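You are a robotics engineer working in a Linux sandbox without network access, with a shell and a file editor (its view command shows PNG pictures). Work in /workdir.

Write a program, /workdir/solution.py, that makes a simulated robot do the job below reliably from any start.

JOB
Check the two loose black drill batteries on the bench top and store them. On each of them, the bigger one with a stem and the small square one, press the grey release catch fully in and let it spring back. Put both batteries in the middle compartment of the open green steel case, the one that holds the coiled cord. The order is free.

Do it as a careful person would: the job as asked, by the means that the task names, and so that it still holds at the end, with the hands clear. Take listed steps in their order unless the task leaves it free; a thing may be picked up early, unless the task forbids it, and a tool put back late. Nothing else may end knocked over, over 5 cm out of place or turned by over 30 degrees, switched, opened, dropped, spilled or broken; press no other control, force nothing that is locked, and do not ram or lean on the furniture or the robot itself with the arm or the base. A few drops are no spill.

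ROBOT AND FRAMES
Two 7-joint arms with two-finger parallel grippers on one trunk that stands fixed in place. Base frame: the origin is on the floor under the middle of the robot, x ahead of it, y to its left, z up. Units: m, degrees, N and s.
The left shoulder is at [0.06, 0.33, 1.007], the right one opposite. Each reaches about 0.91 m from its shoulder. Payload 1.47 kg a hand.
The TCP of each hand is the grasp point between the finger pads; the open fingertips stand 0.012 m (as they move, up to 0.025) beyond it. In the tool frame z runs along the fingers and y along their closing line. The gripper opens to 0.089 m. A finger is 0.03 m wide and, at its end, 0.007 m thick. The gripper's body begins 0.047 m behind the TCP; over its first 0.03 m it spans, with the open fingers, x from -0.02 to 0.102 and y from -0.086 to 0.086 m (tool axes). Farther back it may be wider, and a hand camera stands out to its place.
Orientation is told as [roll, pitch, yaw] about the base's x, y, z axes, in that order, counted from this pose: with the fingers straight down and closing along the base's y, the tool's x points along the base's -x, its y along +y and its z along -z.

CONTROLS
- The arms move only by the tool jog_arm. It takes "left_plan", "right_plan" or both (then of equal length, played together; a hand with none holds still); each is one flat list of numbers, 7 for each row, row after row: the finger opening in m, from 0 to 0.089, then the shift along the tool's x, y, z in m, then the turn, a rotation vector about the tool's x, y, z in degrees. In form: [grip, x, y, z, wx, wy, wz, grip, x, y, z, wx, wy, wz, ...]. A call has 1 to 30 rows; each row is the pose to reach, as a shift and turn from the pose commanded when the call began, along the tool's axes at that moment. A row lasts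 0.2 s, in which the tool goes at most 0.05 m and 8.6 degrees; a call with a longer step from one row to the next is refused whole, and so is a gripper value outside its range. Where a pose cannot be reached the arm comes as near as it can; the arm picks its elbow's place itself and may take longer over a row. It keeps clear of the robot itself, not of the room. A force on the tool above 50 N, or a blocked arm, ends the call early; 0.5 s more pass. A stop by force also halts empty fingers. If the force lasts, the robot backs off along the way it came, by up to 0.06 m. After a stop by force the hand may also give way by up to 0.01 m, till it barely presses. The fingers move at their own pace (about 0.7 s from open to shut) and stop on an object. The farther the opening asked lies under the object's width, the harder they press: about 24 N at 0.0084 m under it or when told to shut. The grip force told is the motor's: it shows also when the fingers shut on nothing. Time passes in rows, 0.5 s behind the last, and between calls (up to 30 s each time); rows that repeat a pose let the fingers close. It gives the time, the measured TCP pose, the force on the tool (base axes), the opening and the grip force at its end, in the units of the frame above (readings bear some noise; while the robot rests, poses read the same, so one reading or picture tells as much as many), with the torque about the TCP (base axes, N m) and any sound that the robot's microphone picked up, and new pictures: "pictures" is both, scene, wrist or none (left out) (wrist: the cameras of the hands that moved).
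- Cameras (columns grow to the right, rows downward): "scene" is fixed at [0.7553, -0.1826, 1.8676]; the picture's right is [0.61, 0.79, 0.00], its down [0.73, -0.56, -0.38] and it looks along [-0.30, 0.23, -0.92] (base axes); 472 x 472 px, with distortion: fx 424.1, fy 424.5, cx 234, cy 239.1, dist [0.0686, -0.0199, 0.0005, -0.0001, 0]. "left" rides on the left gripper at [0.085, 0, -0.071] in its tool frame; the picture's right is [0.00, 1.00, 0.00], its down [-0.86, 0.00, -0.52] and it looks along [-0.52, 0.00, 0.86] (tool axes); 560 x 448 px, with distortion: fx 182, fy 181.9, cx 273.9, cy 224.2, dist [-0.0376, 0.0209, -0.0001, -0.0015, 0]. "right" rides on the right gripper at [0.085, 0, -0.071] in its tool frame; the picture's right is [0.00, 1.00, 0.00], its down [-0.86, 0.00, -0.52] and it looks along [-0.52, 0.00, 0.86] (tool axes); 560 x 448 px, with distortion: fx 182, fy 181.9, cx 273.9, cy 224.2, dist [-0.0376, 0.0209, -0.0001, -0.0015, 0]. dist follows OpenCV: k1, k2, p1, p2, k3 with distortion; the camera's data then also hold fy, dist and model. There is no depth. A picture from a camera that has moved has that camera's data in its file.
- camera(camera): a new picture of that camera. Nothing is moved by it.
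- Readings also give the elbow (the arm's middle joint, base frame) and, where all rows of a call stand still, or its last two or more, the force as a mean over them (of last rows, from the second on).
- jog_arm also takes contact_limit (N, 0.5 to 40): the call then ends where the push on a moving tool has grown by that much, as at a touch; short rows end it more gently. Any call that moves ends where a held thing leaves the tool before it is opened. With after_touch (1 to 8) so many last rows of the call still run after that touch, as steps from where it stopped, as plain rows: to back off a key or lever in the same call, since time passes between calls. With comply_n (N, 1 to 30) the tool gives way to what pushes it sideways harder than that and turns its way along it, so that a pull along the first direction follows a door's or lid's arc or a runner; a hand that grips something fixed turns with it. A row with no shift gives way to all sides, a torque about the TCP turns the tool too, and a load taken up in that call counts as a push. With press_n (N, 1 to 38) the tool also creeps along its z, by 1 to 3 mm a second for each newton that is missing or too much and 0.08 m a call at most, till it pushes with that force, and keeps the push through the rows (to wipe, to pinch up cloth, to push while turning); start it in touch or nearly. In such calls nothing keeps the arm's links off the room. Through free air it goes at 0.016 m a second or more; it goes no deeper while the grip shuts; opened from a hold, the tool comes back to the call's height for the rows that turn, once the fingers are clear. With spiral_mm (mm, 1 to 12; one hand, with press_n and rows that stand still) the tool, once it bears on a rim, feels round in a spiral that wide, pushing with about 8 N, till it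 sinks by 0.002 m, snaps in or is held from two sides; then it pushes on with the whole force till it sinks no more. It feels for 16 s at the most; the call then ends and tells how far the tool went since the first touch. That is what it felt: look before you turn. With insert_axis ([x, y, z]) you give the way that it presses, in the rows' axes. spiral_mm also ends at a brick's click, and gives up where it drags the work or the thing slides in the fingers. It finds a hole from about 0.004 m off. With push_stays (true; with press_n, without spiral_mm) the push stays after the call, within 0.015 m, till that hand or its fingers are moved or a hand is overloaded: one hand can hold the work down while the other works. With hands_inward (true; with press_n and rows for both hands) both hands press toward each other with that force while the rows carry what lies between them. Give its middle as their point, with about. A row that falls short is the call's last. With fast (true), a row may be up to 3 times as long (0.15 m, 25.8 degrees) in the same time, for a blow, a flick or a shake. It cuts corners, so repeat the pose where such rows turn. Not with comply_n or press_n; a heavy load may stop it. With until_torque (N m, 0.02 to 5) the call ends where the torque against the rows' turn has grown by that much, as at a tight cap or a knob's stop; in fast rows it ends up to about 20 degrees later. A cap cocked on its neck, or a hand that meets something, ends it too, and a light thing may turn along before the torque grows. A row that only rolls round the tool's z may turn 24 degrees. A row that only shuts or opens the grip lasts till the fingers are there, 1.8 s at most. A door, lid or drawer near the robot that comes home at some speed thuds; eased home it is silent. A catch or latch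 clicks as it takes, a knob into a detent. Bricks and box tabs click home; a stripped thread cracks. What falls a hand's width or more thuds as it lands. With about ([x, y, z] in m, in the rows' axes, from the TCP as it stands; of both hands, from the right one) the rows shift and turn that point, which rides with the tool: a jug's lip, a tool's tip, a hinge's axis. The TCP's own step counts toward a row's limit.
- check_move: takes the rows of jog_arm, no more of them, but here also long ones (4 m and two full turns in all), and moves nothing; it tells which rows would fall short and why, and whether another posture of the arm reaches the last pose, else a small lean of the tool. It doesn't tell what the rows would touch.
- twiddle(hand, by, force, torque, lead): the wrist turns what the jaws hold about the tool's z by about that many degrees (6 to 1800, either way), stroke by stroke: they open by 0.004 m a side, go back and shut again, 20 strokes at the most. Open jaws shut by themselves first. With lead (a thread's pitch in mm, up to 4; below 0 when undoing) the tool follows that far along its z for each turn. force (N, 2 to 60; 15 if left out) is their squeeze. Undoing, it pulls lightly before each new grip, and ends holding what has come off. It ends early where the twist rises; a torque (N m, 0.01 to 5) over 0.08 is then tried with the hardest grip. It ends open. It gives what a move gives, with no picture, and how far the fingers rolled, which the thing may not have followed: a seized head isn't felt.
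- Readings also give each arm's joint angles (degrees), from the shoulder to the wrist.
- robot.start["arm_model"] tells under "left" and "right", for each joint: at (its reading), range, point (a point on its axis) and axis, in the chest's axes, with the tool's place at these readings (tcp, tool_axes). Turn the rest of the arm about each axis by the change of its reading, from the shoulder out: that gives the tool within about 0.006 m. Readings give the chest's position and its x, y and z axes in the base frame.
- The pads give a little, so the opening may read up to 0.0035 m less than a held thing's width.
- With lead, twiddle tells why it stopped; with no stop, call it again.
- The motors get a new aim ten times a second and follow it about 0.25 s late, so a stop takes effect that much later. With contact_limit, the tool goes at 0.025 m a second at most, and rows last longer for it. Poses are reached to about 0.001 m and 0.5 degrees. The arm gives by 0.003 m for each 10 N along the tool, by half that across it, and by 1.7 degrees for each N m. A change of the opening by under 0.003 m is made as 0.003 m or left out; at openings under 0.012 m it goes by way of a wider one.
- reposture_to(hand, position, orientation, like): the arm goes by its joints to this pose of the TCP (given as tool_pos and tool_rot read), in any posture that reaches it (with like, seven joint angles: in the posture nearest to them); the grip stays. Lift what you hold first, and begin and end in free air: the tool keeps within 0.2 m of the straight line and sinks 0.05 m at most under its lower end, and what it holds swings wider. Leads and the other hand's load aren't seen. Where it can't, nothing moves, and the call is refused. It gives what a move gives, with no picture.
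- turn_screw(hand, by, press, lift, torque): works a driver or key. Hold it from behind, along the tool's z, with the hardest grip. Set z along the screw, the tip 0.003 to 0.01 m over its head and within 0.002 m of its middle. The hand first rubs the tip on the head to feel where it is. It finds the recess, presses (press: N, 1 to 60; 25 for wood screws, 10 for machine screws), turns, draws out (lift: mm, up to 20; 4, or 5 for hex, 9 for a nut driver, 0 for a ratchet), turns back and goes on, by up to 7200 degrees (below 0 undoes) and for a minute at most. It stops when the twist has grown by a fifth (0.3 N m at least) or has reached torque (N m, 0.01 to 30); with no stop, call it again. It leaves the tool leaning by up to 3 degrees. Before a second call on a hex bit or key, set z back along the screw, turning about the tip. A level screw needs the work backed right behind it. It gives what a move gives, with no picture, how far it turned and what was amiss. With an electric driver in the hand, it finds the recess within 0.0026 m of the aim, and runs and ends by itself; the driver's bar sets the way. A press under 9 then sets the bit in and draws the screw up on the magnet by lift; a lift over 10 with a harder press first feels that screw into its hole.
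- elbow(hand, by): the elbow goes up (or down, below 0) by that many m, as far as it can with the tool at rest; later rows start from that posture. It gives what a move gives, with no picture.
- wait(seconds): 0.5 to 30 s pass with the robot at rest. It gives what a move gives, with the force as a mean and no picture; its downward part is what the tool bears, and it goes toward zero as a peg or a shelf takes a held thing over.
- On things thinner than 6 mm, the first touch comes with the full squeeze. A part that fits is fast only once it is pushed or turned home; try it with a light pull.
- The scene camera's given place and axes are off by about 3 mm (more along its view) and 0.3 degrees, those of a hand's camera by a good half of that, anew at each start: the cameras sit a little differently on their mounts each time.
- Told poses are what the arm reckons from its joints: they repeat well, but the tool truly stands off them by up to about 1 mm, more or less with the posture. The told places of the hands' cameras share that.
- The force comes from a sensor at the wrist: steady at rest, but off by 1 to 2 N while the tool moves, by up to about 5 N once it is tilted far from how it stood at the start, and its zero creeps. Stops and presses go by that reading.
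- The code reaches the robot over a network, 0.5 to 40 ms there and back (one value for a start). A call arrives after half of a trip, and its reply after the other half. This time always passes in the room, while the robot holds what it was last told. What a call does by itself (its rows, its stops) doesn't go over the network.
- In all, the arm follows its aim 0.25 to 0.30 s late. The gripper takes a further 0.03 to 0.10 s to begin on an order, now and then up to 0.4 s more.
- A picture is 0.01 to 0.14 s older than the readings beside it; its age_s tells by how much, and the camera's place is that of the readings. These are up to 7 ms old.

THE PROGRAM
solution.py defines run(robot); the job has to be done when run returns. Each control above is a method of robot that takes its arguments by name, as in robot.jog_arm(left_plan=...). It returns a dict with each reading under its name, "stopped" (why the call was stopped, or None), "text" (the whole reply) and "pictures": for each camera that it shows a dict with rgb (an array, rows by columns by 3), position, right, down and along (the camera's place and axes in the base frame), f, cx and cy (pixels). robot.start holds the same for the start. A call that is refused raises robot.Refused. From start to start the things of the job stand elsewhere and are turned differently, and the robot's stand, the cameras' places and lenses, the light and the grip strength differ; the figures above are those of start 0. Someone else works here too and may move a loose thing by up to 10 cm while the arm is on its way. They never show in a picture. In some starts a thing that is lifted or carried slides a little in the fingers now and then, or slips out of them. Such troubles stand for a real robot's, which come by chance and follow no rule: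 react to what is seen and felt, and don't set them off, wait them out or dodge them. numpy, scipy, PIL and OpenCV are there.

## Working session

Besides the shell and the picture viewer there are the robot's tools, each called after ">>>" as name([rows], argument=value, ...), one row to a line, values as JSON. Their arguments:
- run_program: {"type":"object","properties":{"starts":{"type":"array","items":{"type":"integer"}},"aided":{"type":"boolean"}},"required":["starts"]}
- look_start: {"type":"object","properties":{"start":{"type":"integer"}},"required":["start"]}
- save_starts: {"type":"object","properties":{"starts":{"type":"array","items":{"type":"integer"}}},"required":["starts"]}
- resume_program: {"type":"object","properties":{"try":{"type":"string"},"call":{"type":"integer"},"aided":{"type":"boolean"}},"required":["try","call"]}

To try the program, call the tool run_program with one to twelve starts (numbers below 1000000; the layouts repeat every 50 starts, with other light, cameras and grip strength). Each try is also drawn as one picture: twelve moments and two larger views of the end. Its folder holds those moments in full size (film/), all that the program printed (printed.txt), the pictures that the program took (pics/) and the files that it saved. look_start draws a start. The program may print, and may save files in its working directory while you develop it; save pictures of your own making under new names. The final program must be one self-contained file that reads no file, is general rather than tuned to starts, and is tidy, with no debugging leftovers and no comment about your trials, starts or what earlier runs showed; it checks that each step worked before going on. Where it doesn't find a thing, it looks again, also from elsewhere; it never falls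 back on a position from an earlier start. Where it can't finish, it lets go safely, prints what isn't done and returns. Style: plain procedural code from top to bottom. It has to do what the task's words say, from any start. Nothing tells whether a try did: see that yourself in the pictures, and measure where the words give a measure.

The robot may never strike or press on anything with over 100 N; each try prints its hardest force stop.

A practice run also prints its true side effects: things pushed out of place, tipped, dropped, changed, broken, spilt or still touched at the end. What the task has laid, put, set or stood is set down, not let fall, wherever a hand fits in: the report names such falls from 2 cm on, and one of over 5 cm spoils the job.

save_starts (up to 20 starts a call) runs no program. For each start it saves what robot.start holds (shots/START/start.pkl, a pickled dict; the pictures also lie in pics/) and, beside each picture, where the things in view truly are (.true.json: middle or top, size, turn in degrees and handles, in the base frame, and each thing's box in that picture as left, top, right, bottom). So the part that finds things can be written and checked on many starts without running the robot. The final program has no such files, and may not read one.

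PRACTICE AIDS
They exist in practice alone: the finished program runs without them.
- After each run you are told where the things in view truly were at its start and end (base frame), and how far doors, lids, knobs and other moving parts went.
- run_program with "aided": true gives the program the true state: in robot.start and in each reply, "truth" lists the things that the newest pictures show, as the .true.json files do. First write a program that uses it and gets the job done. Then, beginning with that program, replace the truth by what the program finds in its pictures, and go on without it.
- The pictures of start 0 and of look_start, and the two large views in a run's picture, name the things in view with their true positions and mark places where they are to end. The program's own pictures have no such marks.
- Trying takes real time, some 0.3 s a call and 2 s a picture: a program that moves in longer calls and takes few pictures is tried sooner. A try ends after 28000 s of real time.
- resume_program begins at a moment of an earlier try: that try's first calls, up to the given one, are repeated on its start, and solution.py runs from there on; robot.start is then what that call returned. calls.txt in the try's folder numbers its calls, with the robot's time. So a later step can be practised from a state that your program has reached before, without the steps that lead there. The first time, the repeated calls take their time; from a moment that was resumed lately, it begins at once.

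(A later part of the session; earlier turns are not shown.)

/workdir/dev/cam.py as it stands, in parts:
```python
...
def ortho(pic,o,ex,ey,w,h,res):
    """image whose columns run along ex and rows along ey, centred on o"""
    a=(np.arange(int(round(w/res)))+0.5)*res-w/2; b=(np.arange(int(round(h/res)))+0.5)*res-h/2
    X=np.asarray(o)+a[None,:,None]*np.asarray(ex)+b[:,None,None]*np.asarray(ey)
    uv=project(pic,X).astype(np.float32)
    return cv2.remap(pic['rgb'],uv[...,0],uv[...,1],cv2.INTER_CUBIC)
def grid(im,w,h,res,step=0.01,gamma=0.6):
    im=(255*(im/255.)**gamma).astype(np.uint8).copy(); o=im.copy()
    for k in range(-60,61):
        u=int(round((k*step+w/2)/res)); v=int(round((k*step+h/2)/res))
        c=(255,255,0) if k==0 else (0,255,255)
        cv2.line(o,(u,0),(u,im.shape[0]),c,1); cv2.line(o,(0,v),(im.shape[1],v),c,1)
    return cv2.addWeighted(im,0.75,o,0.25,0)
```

>>> run_program(starts=[7], aided=true)

```text
start 7: the program ran to its end; ended at 64 s after 62 calls; force stops 0; side effects: none; picture: runs/005_start7/film.png
truly, at the start (base frame, m): stem battery catch middle [0.58, -0.21, 0.921], turned to -0.0 degrees (shut 0.0, open 7.0); stem battery middle [0.607, -0.21, 0.886], turned -90.0 degrees; steel case middle bay top [0.467, 0.155, 0.854], turned -90.0 degrees; square battery catch middle [0.453, -0.316, 0.891], turned to -0.0 degrees (shut 0.0, open 7.0); square battery middle [0.441, -0.279, 0.873], turned 108.0 degrees; steel drill case latch middle [0.354, 0.0, 0.902], turned to 172.0 degrees (shut 0.0, open 172.0); steel case handle middle [0.329, 0.147, 0.897], turned to 28.2 degrees (shut 0.0, open 85.0); box charger cord middle [0.465, 0.175, 0.871]; box charger plug middle [0.546, 0.105, 0.871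], turned -174.0 degrees; old cordless drill trigger middle [0.563, 0.054, 0.883], slid to -0.0 (shut 0.0, open 0.008); steel drill case latch middle [0.354, 0.3, 0.902], turned to 172.0 degrees (shut 0.0, open 172.0); steel drill case middle [0.506, 0.15, 0.896], turned -90.0 degrees; old cordless drill middle [0.556, 0.055, 0.883], turned 90.0 degrees; box charger middle [0.488, 0.292, 0.903], turned -90.0 degrees; old cordless drill chuck middle [0.608, 0.162, 0.882], turned to 0.4 degrees (shut 0.0, open 360.0); old cordless drill direction switch middle [0.64, 0.08, 0.882], slid to 0.0 (shut 0.0, open 0.012)
truly, at the end (base frame, m): stem battery catch middle [0.58, -0.21, 0.921], turned to -0.0 degrees (shut 0.0, open 7.0); stem battery middle [0.608, -0.21, 0.886], turned -90.0 degrees; steel case middle bay top [0.467, 0.155, 0.854], turned -90.0 degrees; square battery catch middle [0.453, -0.316, 0.891], turned to -0.0 degrees (shut 0.0, open 7.0); square battery middle [0.441, -0.279, 0.873], turned 108.0 degrees; sanding block middle [0.68, -0.35, 0.865], turned -10.0 degrees; sponge middle [0.77, -0.23, 0.866]; box charger middle [0.488, 0.292, 0.903], turned -90.0 degrees; old cordless drill middle [0.556, 0.055, 0.883], turned 90.0 degrees; old cordless drill trigger middle [0.563, 0.054, 0.883], slid to -0.0 (shut 0.0, open 0.008); compact drill middle [0.561, 0.473, 0.905], turned 90.0 degrees; steel case handle middle [0.329, 0.147, 0.897], turned to 28.2 degrees (shut 0.0, open 85.0); box charger plug middle [0.546, 0.105, 0.871], turned -174.0 degrees; box charger cord middle [0.465, 0.175, 0.871]; old cordless drill direction switch middle [0.64, 0.08, 0.882], slid to 0.0 (shut 0.0, open 0.012); steel drill case middle [0.506, 0.15, 0.896],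 turned -90.0 degrees
truly, parts that move: stem battery catch turns from 0 (shut) to 7 (open) degrees: -0 at the start, -0 to 7 on the way, -0 at the end; square battery catch turns from 0 (shut) to 7 (open) degrees: -0 at the start, -0 to -0 on the way, -0 at the end; steel drill case latch turns from 0 (shut) to 172 (open) degrees: 172 at the start, 172 to 172 on the way, 172 at the end; steel case handle turns from 0 (shut) to 85 (open) degrees: 28.2 at the start, 28.2 to 28.2 on the way, 28.2 at the end; old cordless drill trigger slides from 0 (shut) to 8 (open) mm: -0 at the start, -0 to -0 on the way, -0 at the end; steel drill case latch turns from 0 (shut) to 172 (open) degrees: 172 at the start, 172 to 172 on the way, 172 at the end; old cordless drill chuck turns from 0 (shut) to 360 (open) degrees: 0.4 at the start, 0.4 to 0.4 on the way, 0.4 at the end; old cordless drill direction switch slides from 0 (shut) to 12 (open) mm: 0 at the start, 0 to 0 on the way, 0 at the end
4. 104.  -1.  63. -77.] None []
p17 44.2 [0.5797, -0.2103, 0.9476] [0.2, 0.3, -90.0] F [-4.1, -0.8, 9.5] T [-0.1, 0.06, -0.02] w 0.0 21.8 [ 10.  13.   4. 104.  -1.  63. -77.] None []
5.7
p18 45.3 [0.5797, -0.2103, 0.9473] [0.2, 0.3, -90.0] F [-4.3, -0.9, 10.0] T [-0.09, 0.07, -0.01] w 0.0 22.4 [ 10.  13.   4. 104.  -1.  63. -77.] None []
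p19 46.5 [0.5797, -0.2102, 0.9471] [0.2, 0.3, -90.0] F [-5.0, -0.9, 11.3] T [-0.13, 0.06, -0.01] w 0.0 21.8 [ 10.  13.   4. 104.  -1.  62. -77.] None []
7.0
pressed 46.5 [0.5797, -0.2102, 0.9471] [0.2, 0.3, -90.0] F [-5.0, -0.9, 11.3] T [-0.13, 0.06, -0.01] w 0.0 21.8 [ 10.  13.   4. 104.  -1.  62. -77.] None []
presq 55.8 [0.4409, -0.2813, 0.9199] [0.2, 0.0, 107.8] F [0.0, 0.5, -0.4] T [-0.06, -0.02, 0.0] w 0.0885 0.1 [  2. -13.   5. 139.   1.  54.  78.] None []
sqdown 57.5 [0.4423, -0.2818, 0.8919] [0.1, -0.1, 107.9] F [-0.4, 0.3, -0.4] T [-0.04, -0.05, 0.0] w 0.0885 0.1 [  2. -10.   5. 141.   1.  49.  78.] None []
g0.085 58.4 [0.4422, -0.2817, 0.8923] [0.0, -0.1, 107.9] F [-0.3, 0.2, -0.2] T [-0.03, -0.05, 0.0] w 0.0848 0.1 [  2. -10.   5. 141.   1.  49.  78.] None []
-0.0 {'name': 'square battery', 'centre': [0.441, -0.279, 0.873], 'size': [0.08, 0.056, 0.046], 'yaw': 108.0, 'tilt': 0, 'foot_top_z': [0.85, 0.896]}
g0.082 59.4 [0.4422, -0.2817, 0.8923] [0.0, -0.1, 107.9] F [-0.4, 0.3, -0.4] T [-0.04, -0.06, 0.0] w 0.0815 0.0 [  2. -10.   5. 141.   1.  49.  78.] None []
-0.0 {'name': 'square battery', 'centre': [0.441, -0.279, 0.873], 'size': [0.08, 0.056, 0.046], 'yaw': 108.0, 'tilt': 0, 'foot_top_z': [0.85, 0.896]}
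g0.079 60.4 [0.4423, -0.2817, 0.8923] [0.0, -0.1, 107.9] F [-0.4, 0.3, -0.3] T [-0.05, -0.06, 0.0] w 0.0787 0.0 [  2. -10.   5. 141.   1.  49.  78.] None []
-0.0 {'name': 'square battery', 'centre': [0.441, -0.279, 0.873], 'size': [0.08, 0.056, 0.046], 'yaw': 108.0, 'tilt': 0, 'foot_top_z': [0.85, 0.896]}
g0.070 61.5 [0.4423, -0.2817, 0.8923] [0.0, -0.1, 107.9] F [-0.4, 0.3, -0.3] T [-0.05, -0.06, 0.0] w 0.0697 0.0 [  2. -10.   5. 141.   1.  49.  78.] None []
-0.0 {'name': 'square battery', 'centre': [0.441, -0.279, 0.873], 'size': [0.08, 0.056, 0.046], 'yaw': 108.0, 'tilt': 0, 'foot_top_z': [0.85, 0.896]}
g0.089 62.9 [0.4423, -0.2817, 0.8923] [0.0, -0.1, 107.9] F [-0.4, 0.3, -0.4] T [-0.05, -0.07, 0.0] w 0.0888 0.1 [  2. -10.   5. 141.   1.  49.  78.] None []
-0.0 {'name': 'square battery', 'centre': [0.441, -0.279, 0.873], 'size': [0.08, 0.056, 0.046], 'yaw': 108.0, 'tilt': 0, 'foot_top_z': [0.85, 0.896]}
```

```bash
cd /workdir; cut -c1-150 runs/005_start7/printed.txt | head -36
cat > dev/t2.py <<'E'
import sys; sys.path.insert(0,'dev')
from cam import *; import pickle
from PIL import Image
S={s[0]:s for s in pickle.load(open('runs/005_start7/shots.pkl','rb'))}
g=lambda im:(255*(im/255.)**0.7).astype(np.uint8)
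W=np.vstack([np.hstack([g(S[n][1]['rgb']) for n in r]) for r in [['bay_hi','bay_lo','bay_270'],['bay_270b','bay_180b','pressed']]])
Image.fromarray(W).save('pics/a.png')
c=np.array([0.467,0.155,0]); Z=np.array([0,0,1.])
ims=[grid(ortho(S[n][1],c+z*Z,[0,-1,0],[-1,0,0],.3,.3,.0005),.3,.3,.0005,0.02) for n,z in [('bay_hi',.857),('bay_hi',.90),('bay_270',.90)]]
Image.fromarray(np.hstack(ims)).save('pics/b.png')
E
python3 dev/t2.py
```

```text
bay_hi 7.3 [0.382, 0.1547, 1.0998] [0.1, -0.2, 179.9] F [0.2, 0.0, 0.0] T [0.01, 0.03, -0.01] w 0.0888 0.0 [ 29. -21.  -0. 116.   0.  85.  28.] None [
bay_lo 8.4 [0.3821, 0.1559, 0.9999] [-0.3, 0.0, 179.8] F [-0.2, 0.0, 0.3] T [0.02, -0.02, -0.01] w 0.0888 0.1 [ 28. -21.   0. 132.  -0.  69.  28.] Non
bay_270 11.6 [0.4676, 0.0697, 1.0008] [0.2, 0.0, -89.8] F [-0.1, -0.1, 0.0] T [0.02, 0.0, 0.0] w 0.0888 0.1 [ 22.   1.  11. 110.  -0.  69. 123.] None 
bay_270b 12.8 [0.4963, 0.1757, 0.9994] [0.2, -0.2, -90.0] F [0.1, 0.1, 0.1] T [-0.01, 0.03, -0.01] w 0.0888 0.1 [ 15.  -3.   4. 115.   0.  68. 109.] N
bay_180b 15.9 [0.4975, 0.1542, 1.0001] [0.2, -0.1, -179.9] F [-0.1, 0.1, -0.6] T [0.0, 0.0, -0.02] w 0.0888 0.1 [ 17.  -1.   5. 112.   0.  68.  22.] N
prepress 22.5 [0.58, -0.2101, 0.9594] [0.0, 0.3, -90.0] F [0.3, 0.1, -0.3] T [-0.01, 0.03, 0.0] w 0.0 22.5 [ 10.  12.   4. 103.  -0.  65. -77.] None [
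rest 23.6 [0.5798, -0.2104, 0.9598] [0.0, 0.4, -90.0] F [0.0, 0.2, -0.2] T [-0.03, -0.01, 0.0] w 0.0 23.1 [ 10.  12.   4. 103.  -0.  65. -77.] None []
p0 24.8 [0.5796, -0.2105, 0.9586] [0.0, 0.4, -90.0] F [0.2, 0.2, -0.2] T [-0.02, 0.02, 0.0] w 0.0 22.4 [ 10.  12.   4. 103.  -0.  65. -77.] None []
p1 25.9 [0.5798, -0.2103, 0.9577] [0.0, 0.4, -90.0] F [0.0, 0.1, -0.1] T [-0.01, 0.0, 0.0] w 0.0 23.0 [ 10.  12.   4. 103.  -0.  64. -77.] None []
p2 27.0 [0.5799, -0.2104, 0.9566] [0.0, 0.4, -90.0] F [0.1, 0.2, 0.0] T [-0.03, 0.01, 0.0] w 0.0 22.6 [ 10.  12.   4. 103.  -0.  64. -77.] None []
p3 28.2 [0.5796, -0.2103, 0.9556] [0.0, 0.4, -90.0] F [0.2, 0.4, -0.1] T [-0.05, 0.02, 0.0] w 0.0 22.1 [ 10.  13.   4. 103.  -0.  64. -77.] None []
p4 29.3 [0.5796, -0.2104, 0.9546] [0.0, 0.4, -90.0] F [0.2, 0.2, 0.1] T [-0.03, 0.02, 0.0] w 0.0 22.8 [ 10.  13.   4. 103.  -0.  64. -77.] None []
p5 30.4 [0.5796, -0.2103, 0.9536] [0.0, 0.4, -90.0] F [-0.1, 0.2, -0.2] T [-0.02, -0.02, 0.0] w 0.0 22.2 [ 10.  13.   4. 104.  -0.  64. -77.] None []
p6 31.6 [0.5797, -0.2103, 0.9538] [0.0, 0.4, -90.0] F [-0.1, 0.2, -0.2] T [-0.03, -0.02, 0.0] w 0.0 22.7 [ 10.  13.   4. 104.  -0.  64. -77.] None []
p7 32.7 [0.5795, -0.2103, 0.9527] [0.0, 0.4, -90.0] F [-0.2, 0.1, -0.1] T [-0.01, -0.03, 0.0] w 0.0 22.8 [ 10.  13.   4. 104.  -0.  64. -77.] None []
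p8 33.8 [0.5798, -0.2102, 0.9505] [0.0, 0.4, -90.0] F [-0.2, 0.3, -0.2] T [-0.05, -0.03, 0.0] w 0.0 22.8 [ 10.  13.   4. 104.  -0.  63. -77.] None []
p9 35.0 [0.5799, -0.2102, 0.9501] [0.0, 0.3, -90.0] F [-0.3, 0.1, 0.3] T [-0.04, -0.02, 0.0] w 0.0 22.0 [ 10.  13.   4. 104.  -0.  63. -77.] None []
-0.0
p10 36.1 [0.58, -0.2101, 0.95] [0.0, 0.3, -90.0] F [0.0, 0.2, 2.1] T [-0.06, -0.05, -0.01] w 0.0 21.8 [ 10.  13.   4. 104.  -1.  63. -77.] None []
p11 37.3 [0.5799, -0.2102, 0.9498] [0.1, 0.3, -90.0] F [-0.8, 0.1, 4.0] T [-0.1, -0.01, -0.01] w 0.0 21.9 [ 10.  13.   4. 104.  -1.  63. -77.] None []
-0.0
p12 38.4 [0.5798, -0.2102, 0.9496] [0.1, 0.3, -90.0] F [-1.6, -0.1, 5.3] T [-0.11, 0.01, -0.02] w 0.0 21.8 [ 10.  13.   4. 104.  -1.  63. -77.] None [
p13 39.6 [0.5798, -0.2102, 0.9493] [0.1, 0.3, -90.0] F [-2.3, -0.4, 6.5] T [-0.11, 0.03, -0.02] w 0.0 21.5 [ 10.  13.   4. 104.  -1.  63. -77.] None [
1.8
p14 40.7 [0.5797, -0.2102, 0.9491] [0.1, 0.3, -90.0] F [-2.6, -0.5, 6.9] T [-0.1, 0.01, -0.02] w 0.0 21.9 [ 10.  13.   4. 104.  -1.  63. -77.] None []
p15 41.9 [0.5799, -0.2102, 0.9483] [0.1, 0.3, -90.0] F [-3.3, -0.5, 7.9] T [-0.12, 0.04, -0.01] w 0.0 21.6 [ 10.  13.   4. 104.  -1.  63. -77.] None [
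3.6
p16 43.0 [0.5799, -0.2102, 0.9479] [0.2, 0.3, -90.0] F [-3.6, -0.5, 8.6] T [-0.13, 0.05, -0.02] w 0.0 21.9 [ 10.  13.   4. 104.  -1.  63. -77.] None [
p17 44.2 [0.5797, -0.2103, 0.9476] [0.2, 0.3, -90.0] F [-4.1, -0.8, 9.5] T [-0.1, 0.06, -0.02] w 0.0 21.8 [ 10.  13.   4. 104.  -1.  63. -77.] None []
5.7
p18 45.3 [0.5797, -0.2103, 0.9473] [0.2, 0.3, -90.0] F [-4.3, -0.9, 10.0] T [-0.09, 0.07, -0.01] w 0.0 22.4 [ 10.  13.   4. 104.  -1.  63. -77.] None 
p19 46.5 [0.5797, -0.2102, 0.9471] [0.2, 0.3, -90.0] F [-5.0, -0.9, 11.3] T [-0.13, 0.06, -0.01] w 0.0 21.8 [ 10.  13.   4. 104.  -1.  62. -77.] None 
7.0
pressed 46.5 [0.5797, -0.2102, 0.9471] [0.2, 0.3, -90.0] F [-5.0, -0.9, 11.3] T [-0.13, 0.06, -0.01] w 0.0 21.8 [ 10.  13.   4. 104.  -1.  62. -77.] N
presq 55.8 [0.4409, -0.2813, 0.9199] [0.2, 0.0, 107.8] F [0.0, 0.5, -0.4] T [-0.06, -0.02, 0.0] w 0.0885 0.1 [  2. -13.   5. 139.   1.  54.  78.] None
sqdown 57.5 [0.4423, -0.2818, 0.8919] [0.1, -0.1, 107.9] F [-0.4, 0.3, -0.4] T [-0.04, -0.05, 0.0] w 0.0885 0.1 [  2. -10.   5. 141.   1.  49.  78.] N
```

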